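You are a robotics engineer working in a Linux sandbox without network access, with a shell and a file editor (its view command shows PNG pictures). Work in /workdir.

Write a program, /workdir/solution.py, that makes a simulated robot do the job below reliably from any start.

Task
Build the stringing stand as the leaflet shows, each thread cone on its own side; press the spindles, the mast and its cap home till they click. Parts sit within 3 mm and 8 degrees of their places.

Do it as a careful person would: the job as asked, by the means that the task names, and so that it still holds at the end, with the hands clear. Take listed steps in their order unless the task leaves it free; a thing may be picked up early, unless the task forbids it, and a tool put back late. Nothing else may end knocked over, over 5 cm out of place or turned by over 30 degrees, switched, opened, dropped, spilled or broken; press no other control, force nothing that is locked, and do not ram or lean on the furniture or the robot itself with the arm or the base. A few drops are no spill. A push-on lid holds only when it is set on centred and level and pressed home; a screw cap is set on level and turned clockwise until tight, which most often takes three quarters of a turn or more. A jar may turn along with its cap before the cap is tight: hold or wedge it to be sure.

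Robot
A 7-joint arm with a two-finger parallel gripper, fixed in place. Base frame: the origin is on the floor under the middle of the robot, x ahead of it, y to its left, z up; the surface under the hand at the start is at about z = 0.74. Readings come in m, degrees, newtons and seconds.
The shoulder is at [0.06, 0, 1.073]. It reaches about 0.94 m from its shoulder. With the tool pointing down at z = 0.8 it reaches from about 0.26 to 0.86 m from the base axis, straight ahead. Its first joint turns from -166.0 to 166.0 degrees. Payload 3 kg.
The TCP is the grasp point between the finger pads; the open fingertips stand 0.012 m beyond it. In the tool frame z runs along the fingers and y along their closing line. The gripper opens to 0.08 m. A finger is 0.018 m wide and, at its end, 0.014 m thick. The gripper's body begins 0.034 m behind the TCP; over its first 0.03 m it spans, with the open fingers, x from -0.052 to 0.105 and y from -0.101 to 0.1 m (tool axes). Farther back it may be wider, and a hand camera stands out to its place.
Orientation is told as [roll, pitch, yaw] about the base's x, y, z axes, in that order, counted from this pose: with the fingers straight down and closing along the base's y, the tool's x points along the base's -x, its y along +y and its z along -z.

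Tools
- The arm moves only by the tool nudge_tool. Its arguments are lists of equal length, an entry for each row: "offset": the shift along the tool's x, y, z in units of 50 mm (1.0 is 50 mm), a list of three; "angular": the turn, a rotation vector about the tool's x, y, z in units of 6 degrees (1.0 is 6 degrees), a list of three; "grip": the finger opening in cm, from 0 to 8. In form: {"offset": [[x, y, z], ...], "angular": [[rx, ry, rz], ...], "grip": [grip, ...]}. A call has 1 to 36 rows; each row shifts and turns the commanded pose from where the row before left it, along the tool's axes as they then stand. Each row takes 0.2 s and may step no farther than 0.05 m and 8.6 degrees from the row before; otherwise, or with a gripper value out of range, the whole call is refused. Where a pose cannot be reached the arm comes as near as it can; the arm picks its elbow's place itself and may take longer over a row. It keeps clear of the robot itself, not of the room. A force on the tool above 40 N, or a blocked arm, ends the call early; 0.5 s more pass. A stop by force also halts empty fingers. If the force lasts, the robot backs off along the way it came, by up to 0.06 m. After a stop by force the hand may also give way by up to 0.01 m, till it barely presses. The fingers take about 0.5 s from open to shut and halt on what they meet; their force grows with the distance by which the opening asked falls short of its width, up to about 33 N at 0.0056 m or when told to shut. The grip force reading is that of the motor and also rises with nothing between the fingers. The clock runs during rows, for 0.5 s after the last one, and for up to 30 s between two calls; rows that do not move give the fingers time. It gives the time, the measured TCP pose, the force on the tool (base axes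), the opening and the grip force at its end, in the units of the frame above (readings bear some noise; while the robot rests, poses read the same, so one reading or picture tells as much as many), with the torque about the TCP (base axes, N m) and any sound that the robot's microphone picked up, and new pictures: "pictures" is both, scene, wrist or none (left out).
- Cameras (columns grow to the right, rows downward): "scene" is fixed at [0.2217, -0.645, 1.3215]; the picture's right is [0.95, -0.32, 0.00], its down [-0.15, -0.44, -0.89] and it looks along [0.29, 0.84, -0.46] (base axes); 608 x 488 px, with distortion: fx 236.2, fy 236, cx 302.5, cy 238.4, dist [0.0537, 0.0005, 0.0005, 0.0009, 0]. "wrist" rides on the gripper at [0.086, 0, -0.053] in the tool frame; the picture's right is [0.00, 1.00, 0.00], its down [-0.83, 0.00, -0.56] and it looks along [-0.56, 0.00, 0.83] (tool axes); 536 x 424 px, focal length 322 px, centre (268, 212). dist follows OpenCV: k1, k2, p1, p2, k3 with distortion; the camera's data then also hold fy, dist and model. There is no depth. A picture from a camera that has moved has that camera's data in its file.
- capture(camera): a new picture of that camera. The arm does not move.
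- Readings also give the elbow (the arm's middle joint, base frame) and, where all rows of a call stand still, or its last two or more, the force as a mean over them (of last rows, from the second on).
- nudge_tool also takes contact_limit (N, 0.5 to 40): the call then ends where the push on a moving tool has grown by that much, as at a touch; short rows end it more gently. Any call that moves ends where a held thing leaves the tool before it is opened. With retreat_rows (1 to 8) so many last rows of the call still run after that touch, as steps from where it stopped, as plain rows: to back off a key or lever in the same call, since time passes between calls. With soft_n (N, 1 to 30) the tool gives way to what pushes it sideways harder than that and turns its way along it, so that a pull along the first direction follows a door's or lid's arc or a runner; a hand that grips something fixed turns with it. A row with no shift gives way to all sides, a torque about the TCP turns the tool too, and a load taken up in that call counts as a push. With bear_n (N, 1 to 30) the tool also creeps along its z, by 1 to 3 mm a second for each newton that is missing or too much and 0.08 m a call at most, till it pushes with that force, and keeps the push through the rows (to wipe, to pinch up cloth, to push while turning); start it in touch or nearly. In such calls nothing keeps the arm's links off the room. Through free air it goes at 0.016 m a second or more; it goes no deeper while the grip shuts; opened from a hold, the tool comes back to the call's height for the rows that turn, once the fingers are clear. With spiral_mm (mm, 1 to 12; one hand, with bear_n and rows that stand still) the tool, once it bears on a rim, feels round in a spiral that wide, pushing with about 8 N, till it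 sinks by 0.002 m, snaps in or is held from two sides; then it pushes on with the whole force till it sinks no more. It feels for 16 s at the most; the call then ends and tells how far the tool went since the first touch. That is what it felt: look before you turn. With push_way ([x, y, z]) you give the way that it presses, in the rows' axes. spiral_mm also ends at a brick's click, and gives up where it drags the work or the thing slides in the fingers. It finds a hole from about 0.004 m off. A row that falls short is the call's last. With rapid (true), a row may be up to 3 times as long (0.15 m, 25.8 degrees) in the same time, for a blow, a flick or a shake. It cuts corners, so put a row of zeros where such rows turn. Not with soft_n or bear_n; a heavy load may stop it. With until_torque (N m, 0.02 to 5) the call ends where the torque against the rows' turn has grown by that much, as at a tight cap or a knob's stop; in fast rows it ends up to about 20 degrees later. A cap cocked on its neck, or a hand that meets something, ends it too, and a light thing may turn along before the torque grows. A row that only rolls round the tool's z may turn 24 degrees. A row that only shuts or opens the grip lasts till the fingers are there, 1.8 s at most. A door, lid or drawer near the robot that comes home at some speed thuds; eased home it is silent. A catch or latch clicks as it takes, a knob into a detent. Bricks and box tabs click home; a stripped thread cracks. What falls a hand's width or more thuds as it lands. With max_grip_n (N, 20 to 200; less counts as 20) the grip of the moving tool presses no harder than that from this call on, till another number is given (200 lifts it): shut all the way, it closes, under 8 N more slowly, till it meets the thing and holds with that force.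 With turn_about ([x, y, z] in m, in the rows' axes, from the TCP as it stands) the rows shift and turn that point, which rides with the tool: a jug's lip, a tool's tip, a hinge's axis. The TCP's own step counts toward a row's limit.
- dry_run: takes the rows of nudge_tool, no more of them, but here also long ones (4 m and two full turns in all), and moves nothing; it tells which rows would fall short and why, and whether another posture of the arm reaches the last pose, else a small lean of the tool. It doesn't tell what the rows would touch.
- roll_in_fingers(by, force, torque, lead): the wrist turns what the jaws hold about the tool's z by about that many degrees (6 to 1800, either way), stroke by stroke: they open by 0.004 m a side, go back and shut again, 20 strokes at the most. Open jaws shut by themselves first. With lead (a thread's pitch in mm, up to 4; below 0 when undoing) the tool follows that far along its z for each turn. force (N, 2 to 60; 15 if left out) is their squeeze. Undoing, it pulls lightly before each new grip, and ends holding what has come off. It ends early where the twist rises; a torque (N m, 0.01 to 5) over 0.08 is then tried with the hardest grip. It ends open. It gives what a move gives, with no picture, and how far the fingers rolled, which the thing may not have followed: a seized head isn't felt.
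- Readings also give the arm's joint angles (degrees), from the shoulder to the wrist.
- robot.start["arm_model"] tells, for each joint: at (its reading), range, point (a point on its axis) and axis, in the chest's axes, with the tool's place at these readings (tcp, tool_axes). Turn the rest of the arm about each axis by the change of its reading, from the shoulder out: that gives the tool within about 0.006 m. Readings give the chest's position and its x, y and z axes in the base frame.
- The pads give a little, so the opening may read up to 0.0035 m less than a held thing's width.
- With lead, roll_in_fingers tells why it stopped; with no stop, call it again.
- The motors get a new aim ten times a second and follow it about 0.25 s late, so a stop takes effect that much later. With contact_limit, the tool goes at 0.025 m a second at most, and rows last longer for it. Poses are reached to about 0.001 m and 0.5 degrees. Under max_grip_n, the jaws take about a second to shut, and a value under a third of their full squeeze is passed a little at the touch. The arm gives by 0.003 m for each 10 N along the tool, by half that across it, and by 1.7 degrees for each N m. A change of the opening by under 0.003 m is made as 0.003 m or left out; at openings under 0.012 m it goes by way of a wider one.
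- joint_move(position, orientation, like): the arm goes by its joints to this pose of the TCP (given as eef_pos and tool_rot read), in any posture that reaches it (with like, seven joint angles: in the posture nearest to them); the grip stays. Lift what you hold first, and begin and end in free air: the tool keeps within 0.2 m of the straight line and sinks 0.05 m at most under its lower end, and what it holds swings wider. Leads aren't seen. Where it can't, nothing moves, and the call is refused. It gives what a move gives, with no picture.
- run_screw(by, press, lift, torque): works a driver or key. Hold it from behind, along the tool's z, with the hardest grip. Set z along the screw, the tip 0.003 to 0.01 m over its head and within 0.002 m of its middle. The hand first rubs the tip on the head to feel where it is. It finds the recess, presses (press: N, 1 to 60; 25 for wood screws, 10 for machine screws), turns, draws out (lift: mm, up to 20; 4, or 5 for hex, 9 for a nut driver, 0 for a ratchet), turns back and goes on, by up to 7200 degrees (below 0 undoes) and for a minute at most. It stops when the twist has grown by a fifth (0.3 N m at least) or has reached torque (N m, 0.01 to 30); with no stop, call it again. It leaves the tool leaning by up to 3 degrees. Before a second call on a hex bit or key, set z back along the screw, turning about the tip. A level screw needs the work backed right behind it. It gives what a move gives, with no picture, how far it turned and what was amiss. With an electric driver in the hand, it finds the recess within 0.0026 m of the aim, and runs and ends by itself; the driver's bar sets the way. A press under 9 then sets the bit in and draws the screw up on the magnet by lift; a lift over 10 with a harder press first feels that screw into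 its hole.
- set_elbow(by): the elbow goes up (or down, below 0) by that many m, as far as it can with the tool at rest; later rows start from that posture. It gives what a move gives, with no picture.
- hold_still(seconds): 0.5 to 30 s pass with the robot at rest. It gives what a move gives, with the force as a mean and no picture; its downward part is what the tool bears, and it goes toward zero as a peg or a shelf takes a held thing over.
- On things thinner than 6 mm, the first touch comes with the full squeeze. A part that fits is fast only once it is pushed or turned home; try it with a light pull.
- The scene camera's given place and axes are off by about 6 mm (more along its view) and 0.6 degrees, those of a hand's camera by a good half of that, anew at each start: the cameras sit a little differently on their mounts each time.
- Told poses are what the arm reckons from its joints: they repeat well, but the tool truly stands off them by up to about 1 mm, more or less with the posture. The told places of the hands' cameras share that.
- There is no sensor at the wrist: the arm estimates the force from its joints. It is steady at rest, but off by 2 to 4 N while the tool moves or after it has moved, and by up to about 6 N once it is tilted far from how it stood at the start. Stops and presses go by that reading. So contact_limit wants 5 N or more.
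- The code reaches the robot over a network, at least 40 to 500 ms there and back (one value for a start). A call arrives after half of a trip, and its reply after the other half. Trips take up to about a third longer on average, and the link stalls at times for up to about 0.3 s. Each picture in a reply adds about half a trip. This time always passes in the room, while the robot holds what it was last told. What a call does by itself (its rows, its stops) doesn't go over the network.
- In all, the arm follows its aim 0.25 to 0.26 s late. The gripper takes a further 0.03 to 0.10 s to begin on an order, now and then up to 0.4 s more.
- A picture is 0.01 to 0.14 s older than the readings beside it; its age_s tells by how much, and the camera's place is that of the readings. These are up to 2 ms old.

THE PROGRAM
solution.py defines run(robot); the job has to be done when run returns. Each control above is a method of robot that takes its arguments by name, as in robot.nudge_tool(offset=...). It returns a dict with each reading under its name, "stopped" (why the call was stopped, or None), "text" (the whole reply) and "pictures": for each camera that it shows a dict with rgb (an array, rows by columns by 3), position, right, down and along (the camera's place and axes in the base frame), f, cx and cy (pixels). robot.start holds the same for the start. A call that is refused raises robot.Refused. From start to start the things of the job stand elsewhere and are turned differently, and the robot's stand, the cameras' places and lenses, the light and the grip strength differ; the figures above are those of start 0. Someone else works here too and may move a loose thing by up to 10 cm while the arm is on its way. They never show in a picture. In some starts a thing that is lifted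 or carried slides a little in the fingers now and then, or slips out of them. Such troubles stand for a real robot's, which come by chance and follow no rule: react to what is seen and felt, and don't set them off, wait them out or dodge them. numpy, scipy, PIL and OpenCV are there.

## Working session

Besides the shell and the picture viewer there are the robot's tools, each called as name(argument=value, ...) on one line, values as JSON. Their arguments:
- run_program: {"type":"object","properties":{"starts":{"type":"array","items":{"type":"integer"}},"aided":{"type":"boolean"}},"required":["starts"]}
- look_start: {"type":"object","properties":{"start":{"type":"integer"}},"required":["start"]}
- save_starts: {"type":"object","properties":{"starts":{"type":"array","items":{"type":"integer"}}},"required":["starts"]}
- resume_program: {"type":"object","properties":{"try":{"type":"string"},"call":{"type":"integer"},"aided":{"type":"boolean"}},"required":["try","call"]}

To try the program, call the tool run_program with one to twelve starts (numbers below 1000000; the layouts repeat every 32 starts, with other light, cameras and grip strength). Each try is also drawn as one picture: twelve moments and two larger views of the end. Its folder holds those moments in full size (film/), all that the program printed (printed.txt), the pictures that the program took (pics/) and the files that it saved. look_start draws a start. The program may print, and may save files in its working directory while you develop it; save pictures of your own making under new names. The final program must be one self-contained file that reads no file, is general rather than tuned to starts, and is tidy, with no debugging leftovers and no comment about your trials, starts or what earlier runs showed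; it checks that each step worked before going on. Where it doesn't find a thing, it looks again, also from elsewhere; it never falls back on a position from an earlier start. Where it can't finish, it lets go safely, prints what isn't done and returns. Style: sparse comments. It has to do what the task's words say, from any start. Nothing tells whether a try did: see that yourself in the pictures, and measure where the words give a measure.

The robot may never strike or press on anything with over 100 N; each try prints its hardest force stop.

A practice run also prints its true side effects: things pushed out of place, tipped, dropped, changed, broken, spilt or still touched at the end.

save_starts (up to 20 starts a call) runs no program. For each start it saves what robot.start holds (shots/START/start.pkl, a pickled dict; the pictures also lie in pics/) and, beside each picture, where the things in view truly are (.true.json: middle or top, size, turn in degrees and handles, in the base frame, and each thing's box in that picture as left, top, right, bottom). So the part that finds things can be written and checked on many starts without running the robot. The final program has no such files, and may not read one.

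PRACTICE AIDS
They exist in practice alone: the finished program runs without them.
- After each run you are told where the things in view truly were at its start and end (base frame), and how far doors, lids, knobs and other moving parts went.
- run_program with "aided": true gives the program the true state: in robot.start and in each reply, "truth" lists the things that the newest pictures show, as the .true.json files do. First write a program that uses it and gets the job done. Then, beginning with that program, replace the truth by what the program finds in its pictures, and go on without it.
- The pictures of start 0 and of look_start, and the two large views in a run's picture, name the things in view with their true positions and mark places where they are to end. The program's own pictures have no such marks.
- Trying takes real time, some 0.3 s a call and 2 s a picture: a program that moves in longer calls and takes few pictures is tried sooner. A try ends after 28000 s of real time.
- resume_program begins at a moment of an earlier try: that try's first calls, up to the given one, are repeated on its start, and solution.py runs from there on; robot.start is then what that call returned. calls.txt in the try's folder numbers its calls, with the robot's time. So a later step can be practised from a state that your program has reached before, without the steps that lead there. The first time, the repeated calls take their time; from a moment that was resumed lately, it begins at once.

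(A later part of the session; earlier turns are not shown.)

```bash
cd /workdir && cat src/60_plan.py
```

```text
# ---------------------------------------------------------------- choosing grips

# The width between the pads, the height of the grip, and how far the fingertips keep above the foot.
Grip = namedtuple("Grip", "width height toe")
GRIPS = {"spindle": Grip(0.013, 0.079, 0), "mast": Grip(0.0148, 0.17, 0), "seat": Grip(0.056, 0.005, 0.002),
         "lime": Grip(0.046, 0.091, 0), "violet": Grip(0.046, 0.091, 0), "arm": Grip(0.022, 0.006, 0.002),
         "cap": Grip(0.024, 0.009, 0.004), "cup": Grip(0.051, 0.02, 0.0115), "base": Grip(0.065, 0.02, 0.017)}
PITCHES = np.arange(-35, 56, 5.0)
HOVER = 0.03
# The tilts at which a part may be let go: it settles upright, or on its side.
LAYINGS = {"spindle": (0, 90), "mast": (0, 90), "lime": (0, 10, 95), "violet": (0, 10, 95), "seat": (0, 20, 90, 95),
           "arm": (0,), "cap": (0, 20, 90, 110), "cup": (0, 20, 76, 100)}

# A part's place on the base, how far above it the part enters, where it is let go, and whether it clicks.
Step = namedtuple("Step", "name kind place entry drop clicks")


def on_deck(side, z):
    return frame((side * SOCKET_X, SOCKET_Y, z))


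# The leaflet's steps. Seen from the cup's side, the lime cone stands on the left.
SIDES = (("lime", -1), ("violet", 1))
STEPS = ([Step(f"spindle for the {cone} cone", "spindle", on_deck(side, 0.011), 0.015, 0, True) for cone, side in SIDES]
         + [Step(f"seat for the {cone} cone", "seat", on_deck(side, DECK), 0.086, 0.043, False) for cone, side in SIDES]
         + [Step(f"{cone} cone", cone, on_deck(side, 0.037), 0.075, 0, False) for cone, side in SIDES]
         + [Step("mast", "mast", on_deck(0, 0.009), 0.017, 0, True),
            Step("guide arm", "arm", on_deck(0, 0.187), 0.021, 0, False),
            Step("mast cap", "cap", on_deck(0, 0.199), 0.009, 0, True),
            Step("bead cup", "cup", frame((0, RING_Y, 0.006)), 0.0093, 0, False)])


def stand_at(T, steps):
    return [(SHAPES["base"], T)] + [(SHAPES[step.kind], T @ step.place) for step in steps]


def tool_at(pose):
    return frame(pose[:3], orientation(pose[3], pose[4]))


def squared(kind, lines):
    """Directions in a thing's frame, turned to the nearest along which the pads can hold it."""
    angles = azimuth(lines)
    return heading(angles - wrap(angles - 90, min(PERIOD[kind], 180)) if kind in PERIOD else angles)


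def closings(kind, T, skew=4):
    """The yaws within the wrist's range at which the pads meet a thing less askew than that, and how askew."""
    ahead = bearing(T[:3, 3])
    square = azimuth(T[:3, 1]) - 90 if kind in PERIOD else azimuth(T[:3, 2]) if 3 < tilt_of(T) < 177 else ahead
    yaws = ahead + wrap(square - ahead, 6) + np.arange(-126, 217, 6)
    lines = heading(yaws + 90) @ T[:3, :3]
    askew = np.degrees(np.arccos((lines * squared(kind, lines)).sum(1).clip(-1, 1)))
    return yaws[askew < skew], askew[askew < skew]


def rise_over(shape, T, pose):
    """How far the hand rises from its grip till the fingertips are well over the thing."""
    return max(apply(T, shape.points)[:, 2].max() - pose[2], 0.008) + HOVER


def grip_point(kind):
    return np.array([0, 0.0325 * (kind == "base"), GRIPS[kind].height])


def held_by(tool, kind, T):
    """A thing's place in the tool's frame once the pads have squared and centred it, and the opening that passes it."""
    place = inverse(tool) @ T
    line = place[:3, :3] @ squared(kind, place[1, :3])
    place = about(np.zeros(3), np.degrees(np.cross(line, [0, 1, 0]))) @ place
    aside = apply(place, grip_point(kind))[1]
    return frame((0, -aside, 0)) @ place, min(GRIPS[kind].width + 0.022 + 2 * abs(aside), 0.08)


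def tip_reach(R, direction):
    """How far the fingertips stand beyond the TCP that way."""
    return np.maximum(0.012 * R[:, :, 2] @ direction, 0) + 0.0095 * np.abs(R[:, :, 0] @ direction)


def grasps(thing, yaws, pitch, offset=(0, 0, 0)):
    """The poses in which the hand closes on a thing, with the fingertips clear of its foot and of what it lies on."""
    grip, axis, R = GRIPS[thing.kind], thing.pose[:3, 2], orientation(yaws, pitch)
    point, height = apply(thing.pose, grip_point(thing.kind) + offset), grip.height + offset[2]
    end = height if axis[2] > 0 else thing.shape.high[2] - height
    underside = point[2] - 1 / max(abs(axis[2]) / end, 2 * np.hypot(*axis[:2]) / grip.width)
    points = point + np.maximum(grip.toe + tip_reach(R, -axis) - height, 0)[:, None] * axis
    points[:, 2] = np.maximum(points[:, 2], underside + 0.0015 + tip_reach(R, -UP))
    return np.column_stack([points, yaws, np.full(len(yaws), pitch)])


def placing(held, target, yaw):
    """The pose with this yaw that brings a part, held thus in the tool's frame, to the target."""
    lean = np.arctan2(heading(yaw) @ target[:3, 2], target[2, 2])
    pitch = wrap(np.degrees(np.arctan2(held[0, 2], -held[2, 2]) + lean))
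    return np.array([*(target[:3, 3] - orientation(yaw, pitch) @ held[:3, 3]), yaw, pitch])


def aligned_yaw(held, target):
    return yaw_of(target) - yaw_of(tool_at(placing(held, target, 0)) @ held)


def awkwardness(poses):
    return ((poses[:, 3] - bearing(poses) - 20) / 150) ** 2 + ((poses[:, 4] - 15) / 25) ** 2


def best_placing(kind, held, target, rise, obstacles):
    """The cost and the pose in which a held part is best brought to the target."""
    if not -52 < placing(held, target, 0)[4] < 64 and tilt_of(target) == 0:
        return np.inf, None
    poses = np.array([placing(held, target, yaw) for yaw in closings(kind, target, 1)[0]]).reshape(-1, 5)
    poses = poses[np.abs(poses[:, 4] - 6) < 58]
    if len(poses) == 0:
        return np.inf, None
    costs = strain(poses, rise, min(GRIPS[kind].width + 0.012, 0.08), obstacles) + awkwardness(poses)
    return costs.min(), poses[costs.argmin()]


def grip_offsets(thing, anywhere):
    """Where along a thing, and how far aside and above, the hand may also close on it."""
    offsets = [(0, 0, 0)]
    if thing.kind == "arm":
        # Next to an obstacle the hand stands aside, and one finger draws the bar in.
        offsets = lattice((0, -0.06, 0.06) if anywhere else 0, (0, -0.024, 0.024), 0)
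    elif thing.kind in ("spindle", "mast") and anywhere:
        offsets = lattice(0, 0, np.linspace(0, 0.025 - GRIPS[thing.kind].height, 3))
    lifts = [0] + [0.0015] * thing.fell + [0.006] * (thing.fell and anywhere and thing.kind in ("cap", "cup"))
    return product(offsets, lifts)


def grasp_options(thing, obstacles, anywhere=False):
    """Yields the cost and the pose of the best grasps for each pitch; anywhere, also those that only serve to move it."""
    body = hand_balls(0.08)
    body = body[body[:, 2] < -0.03]
    yaws, askew = closings(thing.kind, thing.pose, 20 if anywhere and thing.fell else 4)
    for pitch in sorted(PITCHES, key=lambda pitch: abs(pitch - 15)) if len(yaws) else ():
        for offset, lift in grip_offsets(thing, anywhere):
            poses = raised(grasps(thing, yaws, pitch, offset), lift)
            opening = held_by(tool_at(poses[askew.argmin()]), thing.kind, thing.pose)[1]
            costs = strain(poses, rise_over(thing.shape, thing.pose, poses[0]), opening, obstacles) + awkwardness(poses)
            costs += askew + 2000 * lift + 200 * np.abs(offset[:2]).sum()
            costs[clearance(poses, body, models([thing]))[0].min(1) < 0.001] = np.inf
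            towards = heading(yaws) @ thing.pose[:3, 2] > 0
            for side in [costs] if tilt_of(thing.pose) < 4 else [np.where(towards == way, costs, np.inf) for way in (True, False)]:
                if side.min() < np.inf:
                    yield side.min(), poses[side.argmin()]


def best_transfer(thing, options, target, rise, obstacles):
    """Of these grasps the one from which a thing is best brought to the target, after its cost."""
    best = (np.inf, None)
    for cost, grasp in sorted(options, key=lambda option: option[0]):
        if cost < best[0]:
            cost += best_placing(thing.kind, held_by(tool_at(grasp), thing.kind, thing.pose)[0], target, rise, obstacles)[0]
            if cost < best[0]:
                best = (cost, grasp)
    return best


def cup_reaches(base, obstacles, at_most=20):
    """Whether the hand gets at the cup's ring once the stand is built at this pose."""
    cup, step = Thing("cup", standing(0.5, 0)), STEPS[-1]
    obstacles = obstacles + stand_at(base, STEPS[:-1])
    holds = (held_by(tool_at(grasps(cup, [0], pitch)[0]), "cup", cup.pose)[0] for pitch in (-20, 55, -25, -15, -30, 50))
    return any(best_placing("cup", held, base @ step.place, step.entry + HOVER, obstacles)[0] < at_most for held in holds)


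def base_slide(base, others, lasting):
    """The grasp and the end pose of the shortest slide that brings the cup's ring within reach, or None."""
    options = sorted(grasp_options(base, others), key=lambda option: option[0])[:4]
    ticks = np.arange(-0.18, 0.181, 0.02)
    for x, y, yaw in sorted(lattice(ticks, ticks, (0, -10, 10, -20, 20, -35, 35)), key=lambda v: np.linalg.norm(v * [1, 1, 0.002])):
        T = standing(base.pose[0, 3] + x, base.pose[1, 3] + y, yaw_of(base.pose) + yaw)
        # The grip holds against the twist only while the base also slides along.
        if abs(yaw) > 300 * np.hypot(x, y) or not 0.43 < radius(T[:3, 3]) < 0.66:
            continue
        if not (room_around(base.shape, T, others) > 0.015 and cup_reaches(T, lasting, 17)):
            continue
        for _, grasp in options:
            way = between(grasp, carried(grasp, T @ inverse(base.pose)), 0.01)
            held = inverse(tool_at(grasp)) @ base.pose
            if strain(way, 0.04, 0.08, others).max() < np.inf and all(
                    room_around(base.shape, tool_at(pose) @ held, others) > 0.008 for pose in way):
                return grasp, way[-1]
    return None


def rightable(part, obstacles):
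    """Whether a lying part can be gripped so that a turn of the hand stands it up."""
    return any(abs(placing(held_by(tool_at(grasp), part.kind, part.pose)[0], np.eye(4), 0)[4] - 6) < 52
               for _, grasp in grasp_options(part, obstacles))


def layings(part, others, base):
    """Yields poses in which to put a part down, clear and within easy reach: upright first, then leaning, then lying."""
    obstacles = others + stand_at(base.pose, STEPS)
    spots = lattice(np.arange(0.4, 0.67, 0.04), bearing(base.middle) + np.arange(-28, 29, 4), 0)
    for tilt in LAYINGS[part.kind]:
        for way in (180, 135, -135, 90, -90, 0) if tilt else (0,):
            poses = [standing(*polar(*spot)[:2], spot[1] + way) @ resting(part.kind, tilt) for spot in spots]
            rooms = [(room_around(part.shape, T, obstacles), T) for T in poses]
            rooms.sort(key=lambda spot: apart(spot[1][:3, 3], part.middle) - 10 * min(spot[0], 0.11))
            for room, T in rooms[:8 if tilt else None]:
                if room > 0.02 and (tilt < 45 or rightable(Thing(part.kind, T), others)):
                    yield T
```

```bash
cd /workdir && cat src/70_job.py
```

```text
# ---------------------------------------------------------------- the job

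CRUISE = 0.135
ATTEMPTS = 8
BY_FEEL = {"step": 0.005, "contact_limit": 8}
# Offsets along and across the camera's line of sight at which a part is tried in turn.
PECKS = 0.0012 * np.array([(0, 0), (0, 0), (1, 0), (-1, 0), (0, 1), (0, -1), (2, 0), (-2, 0),
                           (1, 1), (-1, -1), (1, -1), (-1, 1), (3, 0), (-3, 0)])


def overlook(r, degrees, z=1.15, pitch=15, yaw=0):
    return np.array([*polar(r, degrees, z), degrees + yaw, pitch])


def lookouts(point):
    """Poses from which the camera sees a spot, from three sides."""
    r = np.clip(radius(point), 0.48, 0.68)
    return [overlook(r - 0.06, bearing(point), 1.13)] + [overlook(r, bearing(point), 1.1, 15, yaw) for yaw in (80, -60)]


def close_ups(point, obstacles):
    """Poses as close over a spot as the things leave room for, from up to three sides."""
    poses = []
    for yaw in (0, 80, -60, 160):
        stack = np.array([overlook(min(radius(point), 0.76), bearing(point), point[2] + up, 15, yaw) for up in (0.13, 0.19, 0.25)])
        poses += list(stack[strain(stack, 0.04, 0.08, obstacles) < 6][:1])
    return poses[:3]


def sweep(middle):
    """Poses from which the camera sees the table; the first three cover most of it."""
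    return [overlook(0.48, middle + by) for by in (-27, 27, 0)] + [
        overlook(r, middle + by, 1.12, pitch)
        for r, by, pitch in ((0.42, 0, 25), (0.42, 30, 25), (0.42, -25, 25), (0.66, -20, 10), (0.66, 20, 10), (0.5, 45, 15))]


class Job:
    def __init__(self, robot):
        self.arm = Arm(robot)
        self.bench = Bench(self.arm)
        self.mounted = {}
        self.faults = {step.name: "not begun" for step in STEPS}
        self.taken_from = None

    @property
    def held(self):
        return next(iter(self.bench.on(self.arm)), None)

    @property
    def base(self):
        return self.bench.of("base")[0]

    # ---- moving and looking

    def travel(self, goal):
        """Goes briskly through free air, and by feel where it is tight or the hand comes down on something."""
        arm, part = self.arm, self.held
        balls, obstacles = hand_balls(max(arm.opening, arm.grip)), self.bench.others(part)
        if part:
            balls = np.vstack([balls, thing_balls(part.shape, part.place)])
        route = [arm.pose, *plan_route(arm.pose, goal, balls, obstacles, CRUISE)]
        low = goal[2] < 1.04 and apart(route[-2], goal) < 0.04
        if low:
            route.insert(-1, goal + (route[-2] - goal) * 0.05 / max(np.linalg.norm(route[-2][:3] - goal[:3]), 0.05))
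        legs = [(margins([a, b], balls, obstacles)[1] < 0.008 or low and b is goal, b) for a, b in zip(route, route[1:])]
        for by_feel, group in groupby(legs, key=lambda leg: leg[0]):
            if not arm.move(*[pose for _, pose in group], **(BY_FEEL if by_feel else {})):
                raise Trouble("the arm was stopped on its way")

    def views_from(self, poses):
        """Yields a picture from each of the poses that the arm can get to."""
        for pose in poses:
            try:
                self.travel(pose)
            except Slipped:
                raise
            except Trouble:
                continue
            yield self.bench.look()

    def survey(self):
        """Finds the base, gauges the camera on it, and finds the other things."""
        bench, here = self.bench, bearing(self.arm.position)
        scouting = [overlook(0.5, here)] + [overlook(0.5, here, pitch=5, yaw=yaw) for yaw in (65, -65)]
        scouting += [overlook(r, here + by) for r, by in ((0.44, 0), (0.46, 25), (0.46, -25), (0.64, 0))]
        for glimpse in self.views_from(2 * scouting):
            bench.things, bench.table = [], table_colour([glimpse])
            base = bench.locate([glimpse], "base", [])
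            if base is None:
                continue
            poses = sweep(bearing(base[:3, 3]))
            views = list(self.views_from(poses[:3]))
            bench.table = table_colour([glimpse, *views])
            base = bench.locate(views, "base", [])
            if base is None:
                continue
            r = np.clip(radius(base[:3, 3]), 0.5, 0.66)
            close = self.views_from(overlook(r + out, bearing(base[:3, 3]), 1.05, pitch, yaw)
                                    for out, pitch, yaw in ((-0.02, 20, 0), (0, 20, 85), (0.04, 12, 165)))
            if not bench.calibrate([views[-1], *close], base):
                continue
            for view in views:
                view.remount(bench.mount)
            bench.take_stock(views)
            further = self.views_from(poses[3:] + poses[:3])
            while bench.missing() and (view := next(further, None)):
                bench.take_stock([view])
            if bench.missing():
                raise Trouble("not in sight: " + ", ".join(bench.missing()))
            return
        raise Trouble("the base is not in sight")

    def glance(self, view, but):
        """Brings the places of the other loose things up to date."""
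        for thing in self.bench.on(None):
            if thing is not but and not thing.fell and self.bench.check(view, thing) is False:
                self.bench.find_again(view, thing, nearby=True)

    def review(self, thing):
        """Looks at a loose thing and its neighbours; if it is gone, looks round about and then all over the table."""
        bench = self.bench
        poses = [] if thing.fell else lookouts(thing.middle) + sweep(bearing(self.base.middle))
        for count, view in enumerate(self.views_from(poses)):
            self.glance(view, thing)
            if bench.check(view, thing) or bench.find_again(view, thing, nearby=count == 0):
                return
        if thing.kind not in RESTS or not self.retrace(thing):
            raise Lost(f"the {thing.kind} is not to be seen")

    def retrace(self, part):
        """Finds a part that may lie any way up and on other things: first where it was last, then all over the table."""
        bench, last = self.bench, part.pose
        spots = polar(*lattice((0.45, 0.72), bearing(self.base.middle) + np.array([-36, -12, 12, 36]), TABLE).T)
        guesses = [last] + [self.base.pose @ step.place for step in STEPS if step.kind == part.kind]
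        part.fell, self.arm.grip = True, 0.08
        for spot in [part.middle, *sorted(spots, key=lambda spot: apart(spot, part.middle))]:
            far = list(self.views_from(lookouts(spot)))
            for view in far[:1]:
                self.glance(view, part)
            if bench.find_fallen(far, part, bench.sightings(far, part, spot, 0.18) + guesses):
                near = list(self.views_from(close_ups(part.middle, bench.others())))
                if bench.tell_ends(near, far, part):
                    return True
                part.place = last
        return False

    # ---- taking and putting down

    def take_hold(self, part, grasp):
        arm, bench, before = self.arm, self.bench, part.pose
        rise = rise_over(part.shape, before, grasp)
        arm.grip = held_by(tool_at(grasp), part.kind, before)[1]
        self.travel(raised(grasp, rise))
        support, T = bench.fit_near(bench.look(), part)
        if support < (0.18 if part.fell else 0.25):
            raise Trouble("it is not where it was")
        grasp = carried(grasp, T @ inverse(before))
        arm.move(raised(grasp, rise - 0.012), raised(grasp, 0.002), step=0.005, contact_limit=6)
        if arm.position[2] > grasp[2] + 0.005:
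            raise Trouble("the fingers met something")
        arm.shift(grasp[:3] - arm.position)
        # A thin part that lies flat is taken as low as the fingertips get.
        if part.kind not in WANTED and tilt_of(T) > 45 and not arm.shift(-UP * 0.005, rows=5, contact_limit=5):
            arm.shift(UP * 0.001)
        arm.set_grip(0)
        if abs(arm.opening - GRIPS[part.kind].width) > 0.003:
            raise Trouble("the grip missed")
        self.taken_from = T
        part.gripped = part.place = held_by(arm.tool, part.kind, T)[0]
        part.carrier, part.fell, arm.least_opening = arm, False, arm.opening - 0.004

    def pick(self, part, grasp):
        """Takes a part and lifts it clear, also off a spindle that it has fallen onto."""
        self.take_hold(part, grasp)
        tops = [apply(host.pose, host.shape.high)[2] for host in self.bench.on(self.base) if apart(host.middle, part.middle) < 0.01]
        lift = max([0, *(top - part.pose[2, 3] for top in tops)]) + 0.03
        self.arm.shift(UP * lift, rows=round(lift / 0.0075))

    def release(self, part, place, carrier):
        arm = self.arm
        arm.least_opening = 0.0
        arm.set_grip(GRIPS[part.kind].width + 0.012)
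        part.place, part.carrier = place, carrier
        arm.move(raised(arm.pose, rise_over(part.shape, part.pose, arm.pose)), step=0.01)

    def put_down(self, part, planned=None):
        """Sets a held part on the table. Unless it is sure to stand as planned, it counts as fallen."""
        arm, bench, others = self.arm, self.bench, self.bench.others(part)
        bench.fit_held(bench.look(), part)
        for T in chain([] if planned is None else [planned], layings(part, others, self.base)):
            cost, pose = best_placing(part.kind, part.place, T, 2 * HOVER, others)
            if cost < np.inf:
                self.travel(raised(pose, HOVER))
                bench.fit_held(bench.look(), part)
                pose = placing(part.place, T, pose[3])
                arm.move(raised(pose, 0.012), raised(pose, -0.004), step=0.002, contact_limit=5)
                self.release(part, T, None)
                part.fell = T is not planned or tilt_of(T) > 0 or part.kind not in WANTED
                return
        raise Trouble("no room to put it down")

    def topple(self, part):
        """Tips the guide arm over from its edge with one finger."""
        arm = self.arm
        flat = Thing(part.kind, standing(*part.middle[:2], yaw_of(part.pose), part.middle[2]))
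        _, grasp = min(grasp_options(flat, self.bench.others(part)), key=lambda option: option[0], default=(0, None))
        if grasp is not None:
            arm.grip = held_by(tool_at(grasp), part.kind, flat.pose)[1]
            self.travel(raised(grasp, HOVER))
            arm.move(grasp, **BY_FEEL)
            arm.shift(-part.pose[:3, 2] * [1, 1, 0] * (arm.grip / 2 + 0.012), rows=10, contact_limit=8)
            arm.shift(UP * HOVER, rows=4)
        return grasp is not None

    def relay(self, part):
        """Moves or turns a part so that the hand gets at it well. False if the hand can't take it as things stand."""
        if part.kind == "arm" and abs(part.pose[2, 1]) > 0.7:
            return self.topple(part)
        others = self.bench.others(part)
        options = list(grasp_options(part, others, anywhere=True))
        for T in layings(part, others, self.base) if options else ():
            cost, grasp = best_transfer(part, options, T, 2 * HOVER, others)
            if cost < np.inf:
                self.pick(part, grasp)
                self.put_down(part, T)
                return True
        return False

    def unblock(self, part):
        """Moves away a loose part that keeps the hand from this one. False if that wouldn't help."""
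        def within_reach(*gone):
            return any(grasp_options(part, self.bench.others(part, *gone), anywhere=True))

        loose = [other for other in self.bench.on(None) if other.kind in RESTS and other is not part]
        if within_reach() or not within_reach(*loose):
            return False
        loose.sort(key=lambda other: (not within_reach(other), apart(other.middle, part.middle)))
        return any(self.relay(other) for other in loose)

    def slide_base(self, lasting):
        """The base is too heavy for the fingers, so it stays on the table."""
        base = self.base
        self.review(base)
        slide = base_slide(base, self.bench.others(base), lasting)
        if slide is None:
            return False
        self.take_hold(base, slide[0])
        try:
            self.arm.move(slide[1], step=0.004, contact_limit=28)
        finally:
            self.release(base, standing(*base.pose[:2, 3], yaw_of(base.pose)), None)
        self.review(base)
        return True

    def make_room(self, step):
        """Moves early what the growing stand would put out of reach."""
        bench, base = self.bench, self.base
        lasting = models(bench.of("leaflet") + bench.of("block"))
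        for _ in range(3):
            if bench.on(base) or cup_reaches(base.pose, lasting) or not self.slide_base(lasting):
                break
        for index, later in enumerate(STEPS):
            for part in bench.of(later.kind) if later.name in self.faults and later.kind != step.kind else ():
                if part.carrier is None and not any(grasp_options(part, lasting + stand_at(base.pose, STEPS[:index]))):
                    if any(grasp_options(part, bench.others(part), anywhere=True)):
                        self.review(part)
                        self.relay(part)

    def choose(self, step):
        """The part for a step and the grasp that gets it there, or None for the grasp."""
        target = frame(UP * step.drop) @ self.base.pose @ step.place
        plans = []
        for part in self.bench.of(step.kind):
            if part.carrier is not self.base:
                others = self.bench.others(part)
                options = grasp_options(part, others) if tilt_of(part.pose) < 25 else ()
                cost, grasp = best_transfer(part, options, target, step.entry - step.drop + HOVER, others)
                plans.append((cost, part, grasp))
        return min(plans, key=lambda plan: (not plan[1].fell, plan[0]))[1:]

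    def fetch(self, step):
        self.make_room(step)
        for _ in range(5):
            part = self.choose(step)[0]
            self.review(part.carrier or part)
            part, grasp = self.choose(step)
            if grasp is not None:
                self.pick(part, grasp)
                return part
            if not self.relay(part) and not self.unblock(part):
                break
        raise Trouble("the hand can't get at it")

    # ---- mounting

    def sight(self, part, step):
        """Measures the part in the fingers and its place on the base in one picture. Gives that place."""
        bench, base = self.bench, self.base
        view = bench.look()
        bench.fit_held(view, part)
        T = bench.fit_base(view)
        if T is None:
            raise Trouble("the base is not where it was")
        base.place = standing(*T[:2, 3], yaw_of(T))
        target = base.pose @ step.place
        for host in bench.on(base):
            if host.kind in ("spindle", "mast") and apart(host.place[:3, 3], step.place[:3, 3]) < 0.01:
                support, found = refine(view, host.kind, T @ host.place, bench.others(host), slack=0.001)
                if support > 0.3:
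                    target[:2, 3] = found[:2, 3]
        return target

    def steer(self, part, spot, pace=1.0, **options):
        """Shifts the held part's foot to a spot, by that many metres a row at most."""
        way = spot - part.pose[:3, 3]
        return self.arm.shift(way, rows=int(np.linalg.norm(way) / pace) + 1, **options)

    def line_up(self, part, step):
        """Brings the held part upright just over its place."""
        arm, rise = self.arm, step.entry - step.drop + HOVER
        target = self.base.pose @ step.place
        for _ in range(2):
            cost, pose = best_placing(part.kind, part.place, frame(UP * step.drop) @ target, rise, self.bench.others(part))
            if cost == np.inf:
                raise Awry("it can't be brought there as it is held")
            self.travel(raised(pose, rise))
            target = self.sight(part, step)
            if abs(placing(part.place, target, 0)[4] - pose[4]) < 4:
                break
        yaw = pose[3] + (wrap(aligned_yaw(part.place, target) - pose[3], PERIOD[part.kind]) if part.kind in PERIOD else 0)
        arm.move(raised(placing(part.place, target, yaw), step.entry + 0.01), step=0.005, contact_limit=6)
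        self.steer(part, target[:3, 3] + UP * (step.entry + 0.005))

    def insert(self, part, step):
        last = step.drop + 0.0015 * step.clicks
        for peck in PECKS:
            spot = self.sight(part, step)[:3, 3] + turn("z", self.arm.pose[3])[:, :2] @ peck
            height = part.pose[2, 3] - spot[2]
            for _ in range(3):
                if apart(part.pose[:3, 3], spot) > 0.0004:
                    height = max(height - 0.001, step.entry + 0.002)
                    self.steer(part, spot + UP * height)
            halfway = max(step.entry - 0.006, last)
            if self.steer(part, spot + UP * halfway, 0.0015, contact_limit=5):
                self.steer(part, spot + UP * last, 0.003, contact_limit=6)
            height = part.pose[2, 3] - spot[2]
            if height < last + min((step.entry - last) / 2, 0.006):
                return
            self.arm.shift(UP * max(step.entry + 0.005 - height, 0.005), rows=3)
        raise Awry("it doesn't go in")

    def press(self):
        """Presses the held part down till it clicks, with a fresh grip if it slides in the fingers."""
        arm, top = self.arm, self.arm.position[2]
        for _ in range(3):
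            while "snap" not in arm.sounds and arm.force[2] < 33 and arm.position[2] > top - 0.008:
                if not arm.shift(-UP * 0.002, rows=2):
                    break
            arm.shift(UP * 0.0004 * max(arm.force[2], 0))
            if "snap" in arm.sounds:
                return True
            arm.set_grip(arm.opening + 0.006)
            arm.move(np.array([*arm.position[:2], top, *arm.pose[3:]]))
            arm.set_grip(0)
        return False

    def shows(self, view, part):
        """Whether a picture shows a mounted part at its place; None if it can't tell."""
        others = self.bench.others(part)
        if len(outline(view, part.shape, part.pose, others)[0]) < 25:
            return None
        support, T = refine(view, part.kind, part.pose, others, slack=0.002)
        return bool(support > 0.2 and apart(T[:3, 3], part.pose[:3, 3]) < 0.005)

    def mount(self, step):
        bench = self.bench
        if self.held:
            self.review(self.base)
        part = self.held or self.fetch(step)
        self.line_up(part, step)
        self.arm.sounds = ""
        self.insert(part, step)
        clicked = not step.clicks or self.press()
        self.release(part, step.place, self.base)
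        if not self.shows(bench.look(), part) and not any(self.shows(view, part) for view in self.views_from(lookouts(part.middle))):
            part.place, part.carrier, part.fell = standing(*part.pose[:2, 3]), None, True
            raise Trouble("it is not at its place")
        self.mounted[step.name] = part
        self.faults.pop(step.name)
        if not clicked:
            self.faults[step.name] = "no click was heard"

    def recover(self, trouble):
        """Gets the hand clear after a trouble; a part that is still held well may stay in it."""
        arm, part = self.arm, self.held
        last = part and part.pose
        if not part and arm.grip == 0:
            arm.set_grip(arm.opening + 0.015)
        arm.move(raised(arm.pose, np.clip(TABLE + 0.3 - arm.pose[2], 0.002, 0.05)), step=0.01)
        if part and arm.opening < 0.004:
            near = apart(self.taken_from[:3, 3], last[:3, 3]) < 0.02
            part.place = self.taken_from if near else standing(*apply(last, part.shape.middle)[:2], yaw_of(last))
            part.carrier, part.fell = None, True
        elif part and isinstance(trouble, (Slipped, Awry)):
            self.put_down(part)

    def carry_out(self, step):
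        trouble = None
        for _ in range(ATTEMPTS):
            try:
                if trouble:
                    self.recover(trouble)
                return self.mount(step)
            except Trouble as new:
                trouble = new
                self.faults[step.name] = str(trouble)
                if isinstance(trouble, Lost):
                    break
        raise trouble

    def inspect(self):
        """Looks the stand over from several sides till each part that the cones don't cover has been seen."""
        unseen = {name: part for name, part in self.mounted.items() if part.kind not in ("spindle", "seat")}
        r, degrees = np.clip(radius(self.base.middle), 0.52, 0.68), bearing(self.base.middle)
        for view in self.views_from(lookouts(self.base.middle) + [overlook(r, degrees, 1.1, 0, yaw) for yaw in (0, 160)]):
            self.bench.check(view, self.base)
            unseen = {name: part for name, part in unseen.items() if not self.shows(view, part)}
            if not unseen:
                break
        self.faults.update({name: "not seen at its place in the end" for name in unseen})

    def stand_back(self):
        """Puts down whatever is still held and takes the hand up."""
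        arm = self.arm
        arm.least_opening = 0.0
        if self.held:
            try:
                self.put_down(self.held)
            except Trouble:
                arm.move(raised(arm.pose, TABLE + 0.015 - arm.pose[2]), step=0.005, contact_limit=6)
                arm.set_grip(arm.opening + 0.015)
        if arm.pose[2] < 1.05:
            arm.move(raised(arm.pose, 1.05 - arm.pose[2]), step=0.02, contact_limit=10)


def run(robot):
    job = Job(robot)
    try:
        job.survey()
        for step in STEPS:
            job.carry_out(step)
        job.inspect()
    except (Trouble, robot.Refused) as trouble:
        print("Stopped:", trouble)
        job.stand_back()
    for name, fault in job.faults.items():
        print(f"Not done: {name} ({fault})")
    if not job.faults:
        print("The stand is built.")
```

```bash
cd /workdir && cat mk.sh dev/wrap.py dev/collect.py dev/lib.py dev/sim.py dev/t_plan.py dev/ed.py dev/drops.py dev/ov.py
```

```text
cd /workdir; cat src/*.py "$@" > solution.py; python3 -c "import ast;ast.parse(open('/workdir/solution.py').read())"


# ---- development tracing
import pickle, time, sys, traceback
np.set_printoptions(precision=4, suppress=True, linewidth=200)
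LOG = open("log.txt", "w")
STATE = dict(n=0, job=None, depth=0, pics=0)
def log(*a): print("  " * STATE["depth"] + " ".join(map(str, a)), file=LOG, flush=True)
def short(x):
    if isinstance(x, Thing): return x.kind + short(x.pose)
    if isinstance(x, Step): return x.name
    if isinstance(x, View): return f"view{getattr(x, 'n', '')}"
    if isinstance(x, np.ndarray) and x.shape == (4, 4): return "[%.4f %.4f %.4f y%.1f t%.1f]" % (*x[:3, 3], yaw_of(x), tilt_of(x))
    if isinstance(x, np.ndarray) and x.shape == (5,): return "(%.4f %.4f %.4f y%.1f p%.1f)" % tuple(x)
    if isinstance(x, (float, np.floating)): return "%.4g" % x
    if isinstance(x, (tuple, list)): return "(" + " ".join(map(short, x[:6])) + ")"
    if isinstance(x, Shape): return "."
    return str(x)[:60]
def trace(cls, name, enter=True):
    if not hasattr(cls, name): return
    f = getattr(cls, name)
    def g(self, *a, **k):
        head = name + " " + " ".join(short(x) for x in a if not (isinstance(x, list) and x and isinstance(x[0], tuple)))
        if enter:
            log(">", head); STATE["depth"] += 1
        try:
            r = f(self, *a, **k)
        except Trouble as e:
            if not getattr(e, "told", 0): log("!! Trouble", name, e); print(f"#{STATE['n']} {name}: {e}"); e.told = 1
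            raise
        finally:
            if enter: STATE["depth"] -= 1
        if name == "check" and r is not False: pass
        elif not enter: log(head, "->", short(r), "s%.2f" % STATE.get("support", 0))
        elif r is not None: log("<", short(r))
        return r
    setattr(cls, name, g)
for n, v in list(vars(Job).items()):
    if callable(v) and not n.startswith("_") and n not in ("views_from", "steer"): trace(Job, n, n not in ("shows", "choose"))
for n, v in list(vars(Bench).items()):
    if callable(v) and not n.startswith("_") and n not in ("of", "on", "others", "missing", "look", "judge"): trace(Bench, n, False)
_fe = fit_edges
def fit_edges(*a, **k):
    r = _fe(*a, **k); STATE["support"] = r[1]; return r
class Spy:
    def __init__(s, r): s.r, s.start, s.Refused = r, r.start, r.Refused
    def __getattr__(s, name):
        def g(**k):
            o = getattr(s.r, name)(**k); STATE["n"] += 1
            if name != "capture":
                heard = [l for l in o["text"].splitlines() if l.startswith("heard") or "out of reach" in l]
                log(f"#{STATE['n']} t{o['time_s']} x{len(k.get('grip', []))} {o['eef_pos']} {o['tool_rot']} F{o['ft_force']} w{o['gripper_width']} j3={o['joint angles'][2]} j5={o['joint angles'][4]}", str(o["stopped"] or "")[:90], *heard)
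            return o
        return g
_look = Bench.look
def look(self):
    v = _look(self); v.n = STATE["n"]; STATE["pics"] += 1
    pickle.dump(dict(rgb=v.rgb.astype(np.uint8), told=v.told, f=v.f, centre=v.centre, tool=v.tool, opening=v.opening, mount=self.mount, table=self.table,
                     things=[(t.kind, t.place, -1 if t.carrier is None else -2 if t.carrier is self.arm else self.things.index(t.carrier)) for t in self.things]), open(f"v{v.n}.pkl", "wb"))
    return v
Bench.look = look
_run = run
def run(robot):
    t0, c0 = time.time(), time.process_time()
    try:
        _run(Spy(robot))
    except Exception:
        log(traceback.format_exc()); print(traceback.format_exc().splitlines()[-1])
    print(f"{STATE['n']} calls {STATE['pics']} pics {time.time() - t0:.0f}s cpu {time.process_time() - c0:.0f}s")


def near_lookouts(point, obstacles):
    poses = []
    for yaw in (0, 80, -60, 160):
        for z in (0.88, 0.94, 1.0):
            pose = overlook(min(radius(point), 0.76), bearing(point), z, 15, yaw)
            if strain(pose[None], 0.04, 0.08, obstacles)[0] < 6:
                poses.append(pose); break
    return poses[:3]
NAMES={'cone seat':'seat','lime thread cone':'lime','violet thread cone':'violet','thread guide arm':'arm','small bead cup':'cup','cone spindle':'spindle','square mast':'mast','mast cap':'cap'}
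def _run(robot):
    import json
    last = {}
    cap = robot.r.capture
    job = Job(robot); arm, bench = job.arm, job.bench
    rng = np.random.default_rng(int(abs(robot.start["pictures"]["scene"]["rgb"].astype(float).sum())) % 100003)
    def look():
        o = robot.capture(camera="wrist"); last["truth"] = o.get("truth")
        v = View(o["pictures"]["wrist"], arm.tool, arm.opening, bench.mount); v.n = STATE["n"]
        pickle.dump(dict(rgb=v.rgb.astype(np.uint8), told=v.told, f=v.f, centre=v.centre, tool=v.tool, opening=v.opening, mount=bench.mount, table=bench.table, truth=o.get("truth"),
            things=[(t.kind, t.place, -1 if t.carrier is None else -2 if t.carrier is arm else bench.things.index(t.carrier)) for t in bench.things]), open(f"v{v.n}.pkl", "wb"))
        return v
    bench.look = look
    job.survey()
    k = int(rng.choice([0, 0, 1, 2, 6, 6, 6]))
    for step in STEPS[:k]:
        job.carry_out(step)
    todo = {0: [0, 1, 6, 2, 8, 9], 1: [1, 6, 2, 4, 9, 8], 2: [2, 3, 4, 5, 6, 7], 6: [8, 9, 6, 7]}[k]
    if k == 6 and rng.random() < .5:
        job.carry_out(STEPS[6]); todo = [7, 8, 9]
    for i in todo:
        step = STEPS[i]
        try:
            part = job.fetch(step)
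            rise = step.entry - step.drop + HOVER
            cost, pose = best_placing(part.kind, part.place, frame(UP * step.drop) @ job.base.pose @ step.place, rise, bench.others(part))
            balls = np.vstack([hand_balls(arm.opening), thing_balls(part.shape, part.place)])
            route = [arm.pose, *plan_route(arm.pose, raised(pose, rise + .03), balls, bench.others(part), CRUISE)]
            poses = np.vstack([between(a, b, .04) for a, b in zip(route, route[1:]) if np.abs(a - b).max() > 1e-6])
            n = max(1, int(len(poses) * rng.uniform(.25, .9)))
            arm.follow(poses[:n]); where = part.middle
            arm.least_opening = 0; arm.grip = min(.08, GRIPS[part.kind].width + .012)
            arm.follow(poses[n:n + 3])
            part.carrier, part.place, part.fell = None, standing(*where[:2]), True
            arm.move(raised(arm.pose, .03), step=.01); arm.grip = .08
            index = bench.things.index(part)
            old = [t for t in bench.things]
            far = list(job.views_from(lookouts(where)))
            tr = robot.capture(camera="scene")["truth"] + last["truth"]
            known = [t.middle for t in bench.things if t.kind == part.kind and t is not part] + last.get(part.kind, [])
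            c = [t for t in tr if NAMES.get(t["name"]) == part.kind and all(np.linalg.norm(np.array(t["centre"]) - m) > .012 for m in known)]
            rec = dict(kind=part.kind, index=index, where=where.tolist(), far=[v.n for v in far], truth=c[:1])
            if c:
                p = np.array(c[0]["centre"]); last.setdefault(part.kind, []).append(p)
                if p[2] > .7:
                    if apart(p, where) > .12: rec["far2"] = [v.n for v in job.views_from(lookouts(p))]
                    rec["near"] = [v.n for v in job.views_from(near_lookouts(p, bench.others(part)))]
            print(part.kind, np.round(where, 2), c and (c[0]["centre"], c[0]["tilt"]))
            open("drops.json", "a").write(json.dumps(rec) + "\n")
            part.place = standing(-1, 0); part.carrier = Thing("base", standing(-1, 0)); part.kind = "gone"
            bench.things.remove(part)
        except Trouble as e:
            print("skip", step.name, e)
            try: job.recover(e)
            except Trouble: pass
            if job.held: break
import pickle,sys,glob,time
for f in sorted(glob.glob('/workdir/src/*.py')): exec(compile(open(f).read(),f,'exec'))
def survey(s):
    d=pickle.load(open(sorted(glob.glob(f'/workdir/runs/*_start{s}/survey.pkl'))[-1],'rb'))
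    return [View(x['pic'],x['tool'],x['opening'],np.zeros(6)) for x in d['shots']],d['truth']
NAMES={'stringing stand base':'base','cone seat':'seat','lime thread cone':'lime','violet thread cone':'violet','thread guide arm':'arm','small bead cup':'cup','cone spindle':'spindle','square mast':'mast','mast cap':'cap','spindle block':'block','stringing stand leaflet':'leaflet'}
def true_things(truth):
    return [(NAMES[t['name']],standing(*t['centre'][:2],t['yaw'],t['foot_top_z'][0])@frame((0,-.0965*('leaflet' in t['name']),0))) for t in truth if t['name'] in NAMES]
def draw(items,size=490):
    ims=[]
    for view,shape,T,bl in items:
        P,n=outline(view,shape,T,bl); u=view.project(apply(T,P))
        if len(u)==0: u=view.project(apply(T,shape.points))
        lo,hi=u.min(0),u.max(0); c=(lo+hi)/2; k=min(8,size/((hi-lo).max()+16))
        Mx=np.array([[k,0,size/2-k*c[0]],[0,k,size/2-k*c[1]]]); im=cv2.warpAffine((255*(view.rgb[:,:,::-1]/255)**.7).astype(np.uint8),Mx,(size,size),flags=cv2.INTER_CUBIC)
        for q in u@Mx[:,:2].T+Mx[:,2]: cv2.circle(im,(int(q[0]*16),int(q[1]*16)),14,(0,0,255),-1,cv2.LINE_AA,4)
        ims.append(im[::-1,::-1])
    return ims
def sheet(ims,out='/workdir/tmp/a.png',cols=4):
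    ims=list(ims); cols=min(cols,len(ims))
    while len(ims)%cols: ims.append(ims[0]*0)
    cv2.imwrite(out,np.vstack([np.hstack(ims[i:i+cols]) for i in range(0,len(ims),cols)]))
class FakeArm:
    pass
def logged(run,n):
    """The view and the bench as they were at call n of a run."""
    d=pickle.load(open(glob.glob(f'/workdir/runs/{run}*/v{n}.pkl')[0] if '/' not in run else f'{run}/v{n}.pkl','rb'))
    R=d['told'][:3,:3]
    v=View(dict(rgb=d['rgb'],right=R[:,0],down=R[:,1],along=R[:,2],position=d['told'][:3,3],f=d['f'],cx=d['centre'][0]+.5,cy=d['centre'][1]+.5),d['tool'],d['opening'],d['mount'])
    a=FakeArm(); a.frame=a.tool=d['tool']; a.opening=d['opening']
    b=Bench(a); b.mount=d['mount']; b.table=d['table']
    b.things=[Thing(k,T) for k,T,c in d['things']]
    for t,(k,T,c) in zip(b.things,d['things']): t.carrier=None if c==-1 else a if c==-2 else b.things[c]
    return v,b
def overlay(v,items,k=2,flip=True):
    im=cv2.resize((255*(v.rgb[:,:,::-1]/255)**.7).astype(np.uint8),None,fx=k,fy=k,interpolation=cv2.INTER_CUBIC)
    for shape,T in items:
        P,n=outline(v,shape,T,items,step=4)
        for q in (v.project(apply(T,P))+.5)*k-.5: cv2.circle(im,(int(q[0]*16),int(q[1]*16)),14,(0,0,255),-1,cv2.LINE_AA,4)
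    return np.ascontiguousarray(im[::-1,::-1]) if flip else im
"""Kinematic run of the whole job on the true layouts; reports the least model gaps."""
exec(open('/workdir/dev/t_plan.py').read().split("if __name__")[0])
class SimArm(Arm):
    def __init__(s,pose): s.p=pose; s.grip=.08; s.w=.08; s.sounds='snap'; s.least_opening=0; s.job=None; s.t=0
    position=property(lambda s:s.p[:3].copy()); pose=property(lambda s:s.p.copy()); opening=property(lambda s:s.w)
    tool=frame=property(lambda s:tool_at(s.p))
    def follow(s,poses,**o):
        s.job.note(poses,o); s.p=poses[-1].copy(); s.t+=.2*len(poses)+.7; s.w=s.grip if s.grip else s.w; return True
    def shift(s,by,rows=1,**o): s.p[:3]+=by; return True
    def set_grip(s,w):
        s.grip=w; s.w=w or GRIPS[s.job.cur.kind].width
class SimJob(Job):
    def __init__(s,b):
        base=b.of('base')[0]; s.arm=SimArm(overlook(.5,bearing(base.middle))); s.arm.job=s; s.bench=b; b.arm=s.arm
        s.mounted={}; s.faults={st.name:'' for st in STEPS}; s.notes=[]; s.cur=None; s.in_travel=False; s.tag=''
        b.look=lambda:None; b.fit_near=lambda v,t:(1,t.pose); b.fit_held=lambda v,t:1; b.check=lambda v,t:True
    def note(s,poses,o):
        if not s.in_travel: return
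        part=s.held; balls=hand_balls(max(s.arm.opening,s.arm.grip))
        if part: balls=np.vstack([balls,thing_balls(part.shape,part.place)])
        pts=[s.arm.pose,*poses]; e,g=margins(pts,balls,s.bench.others(part))
        if g<(.003 if o else .008) or e<0.02: s.notes.append(f"{s.tag}:{'slow' if o else 'fast'} g{g*1e3:.0f} e{e:.2f}")
    def travel(s,goal):
        s.in_travel=True
        try: Job.travel(s,goal)
        finally: s.in_travel=False
    def take_hold(s,part,grasp): s.cur=part; s.tag=part.kind; Job.take_hold(s,part,grasp)
    def put_down(s,part,spots=None): s.notes.append('relay-'+part.kind); Job.put_down(s,part,spots)
    def sight(s,part,step): return s.base.pose@step.place
    def insert(s,part,step):
        s.steer(part,(s.base.pose@step.place)[:3,3]+UP*step.drop)
        if step.kind=='cup':
            e,g=margins([s.arm.pose,raised(s.arm.pose,.04)],hand_balls(.063),s.bench.others(part)); s.notes.append(f'[cup p{s.arm.p[4]:.0f} g{g*1e3:.0f} e{e:.2f}]')
    def press(s): return True
    def shows(s,v,p): return True
def play(s,shake=None):
    b=world(s); j=SimJob(b); t0=time.time(); B=j.base.pose
    try:
        for st in STEPS:
            if shake: shake(j,st)
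            j.mount(st)
        j.inspect()
    except Trouble as e: j.notes.append(f'FAIL {st.name}: {e}')
    d=inverse(B)@j.base.pose
    if np.abs(d-np.eye(4)).max()>.001: j.notes.append(f'slid {np.linalg.norm(d[:3,3])*100:.0f}cm {yaw_of(d):.0f}')
    return j,time.time()-t0
if __name__=='__main__':
    for s in map(int,sys.argv[1:]):
        j,t=play(s); print(s,f'{t:.0f}s',*j.notes,flush=True)
exec(open('/workdir/dev/lib.py').read())
def world(s):
    det,th=pickle.load(open(f'/workdir/tmp/world{s%32}.pkl','rb')); b=Bench(None)
    if 'leaflet' not in dict(th): th=th+[('leaflet',dict(det)['leaflet'])]
    b.things=[Thing(k,T) for k,T in th if k not in('spindle','mast')]
    b.things+=[Thing(k,T,b.of('block')[0]) for k,T in IN_BLOCK]
    return b
if __name__=='__main__':
  for s in map(int,sys.argv[1:]):
    b=world(s); base=b.of('base')[0]; t0=time.time()
    lasting=models(b.of('leaflet')+b.of('block'))
    if not cup_reaches(base.pose,lasting):
        print(s,base_slide(base,b.others(base),lasting),time.time()-t0)
def sub(f,a,b):
    f='/workdir/src/'+f; s=open(f).read(); assert s.count(a)==1,(f,a,s.count(a)); open(f,'w').write(s.replace(a,b))
def between_(f,a,z,b):
    """Replaces from a up to (not including) z."""
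    f='/workdir/src/'+f; s=open(f).read(); assert s.count(a)==1,(f,a,s.count(a)); i=s.index(a); j=s.index(z,i+len(a)) if z else len(s); open(f,'w').write(s[:i]+b+s[j:])
exec(open('/workdir/dev/lib.py').read())
import json
def drops(pattern='02[3-9]'):
    out=[]
    for f in sorted(glob.glob(f'/workdir/runs/{pattern}_start*/drops.json')):
        for l in open(f):
            d=json.loads(l); d['run']=f.rsplit('/',1)[0]
            if d['truth'] and d.get('near') is not None: d['c']=np.array(d['truth'][0]['centre']); d['tilt']=d['truth'][0]['tilt']; out.append(d)
    return out
def crop(v,p,half,size=250):
    c=v.project(p); r=half*v.f/np.linalg.norm(p-v.eye); k=size/2/r
    M=np.array([[k,0,size/2-k*c[0]],[0,k,size/2-k*c[1]]])
    return np.ascontiguousarray(cv2.warpAffine((255*(v.rgb[:,:,::-1]/255)**.7).astype(np.uint8),M,(size,size),flags=cv2.INTER_CUBIC)[::-1,::-1])
if __name__=='__main__':
    D=drops(); ims=[]
    for i,d in enumerate(D):
        if d['kind'] in sys.argv[1:]:
            for n in (d.get('far2') or d['far'])[:1]+d['near'][:1]:
                v,b=logged(d['run'],n); im=crop(v,d['c'],SHAPES[d['kind']].size*1.3+.01); cv2.putText(im,f"{i} t{d['tilt']}",(3,15),0,.5,(0,0,255)); ims.append(im)
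    print(len(D)); sheet(ims,cols=8)
exec(open('/workdir/dev/lib.py').read())
ims=[]
for a in sys.argv[1:]:
    run,n=a.split(':'); v,b=logged(run,n); ims.append(overlay(v,b.others(),2 if len(sys.argv)<6 else 1))
sheet(ims,cols=2 if len(ims)<5 else 3)
```

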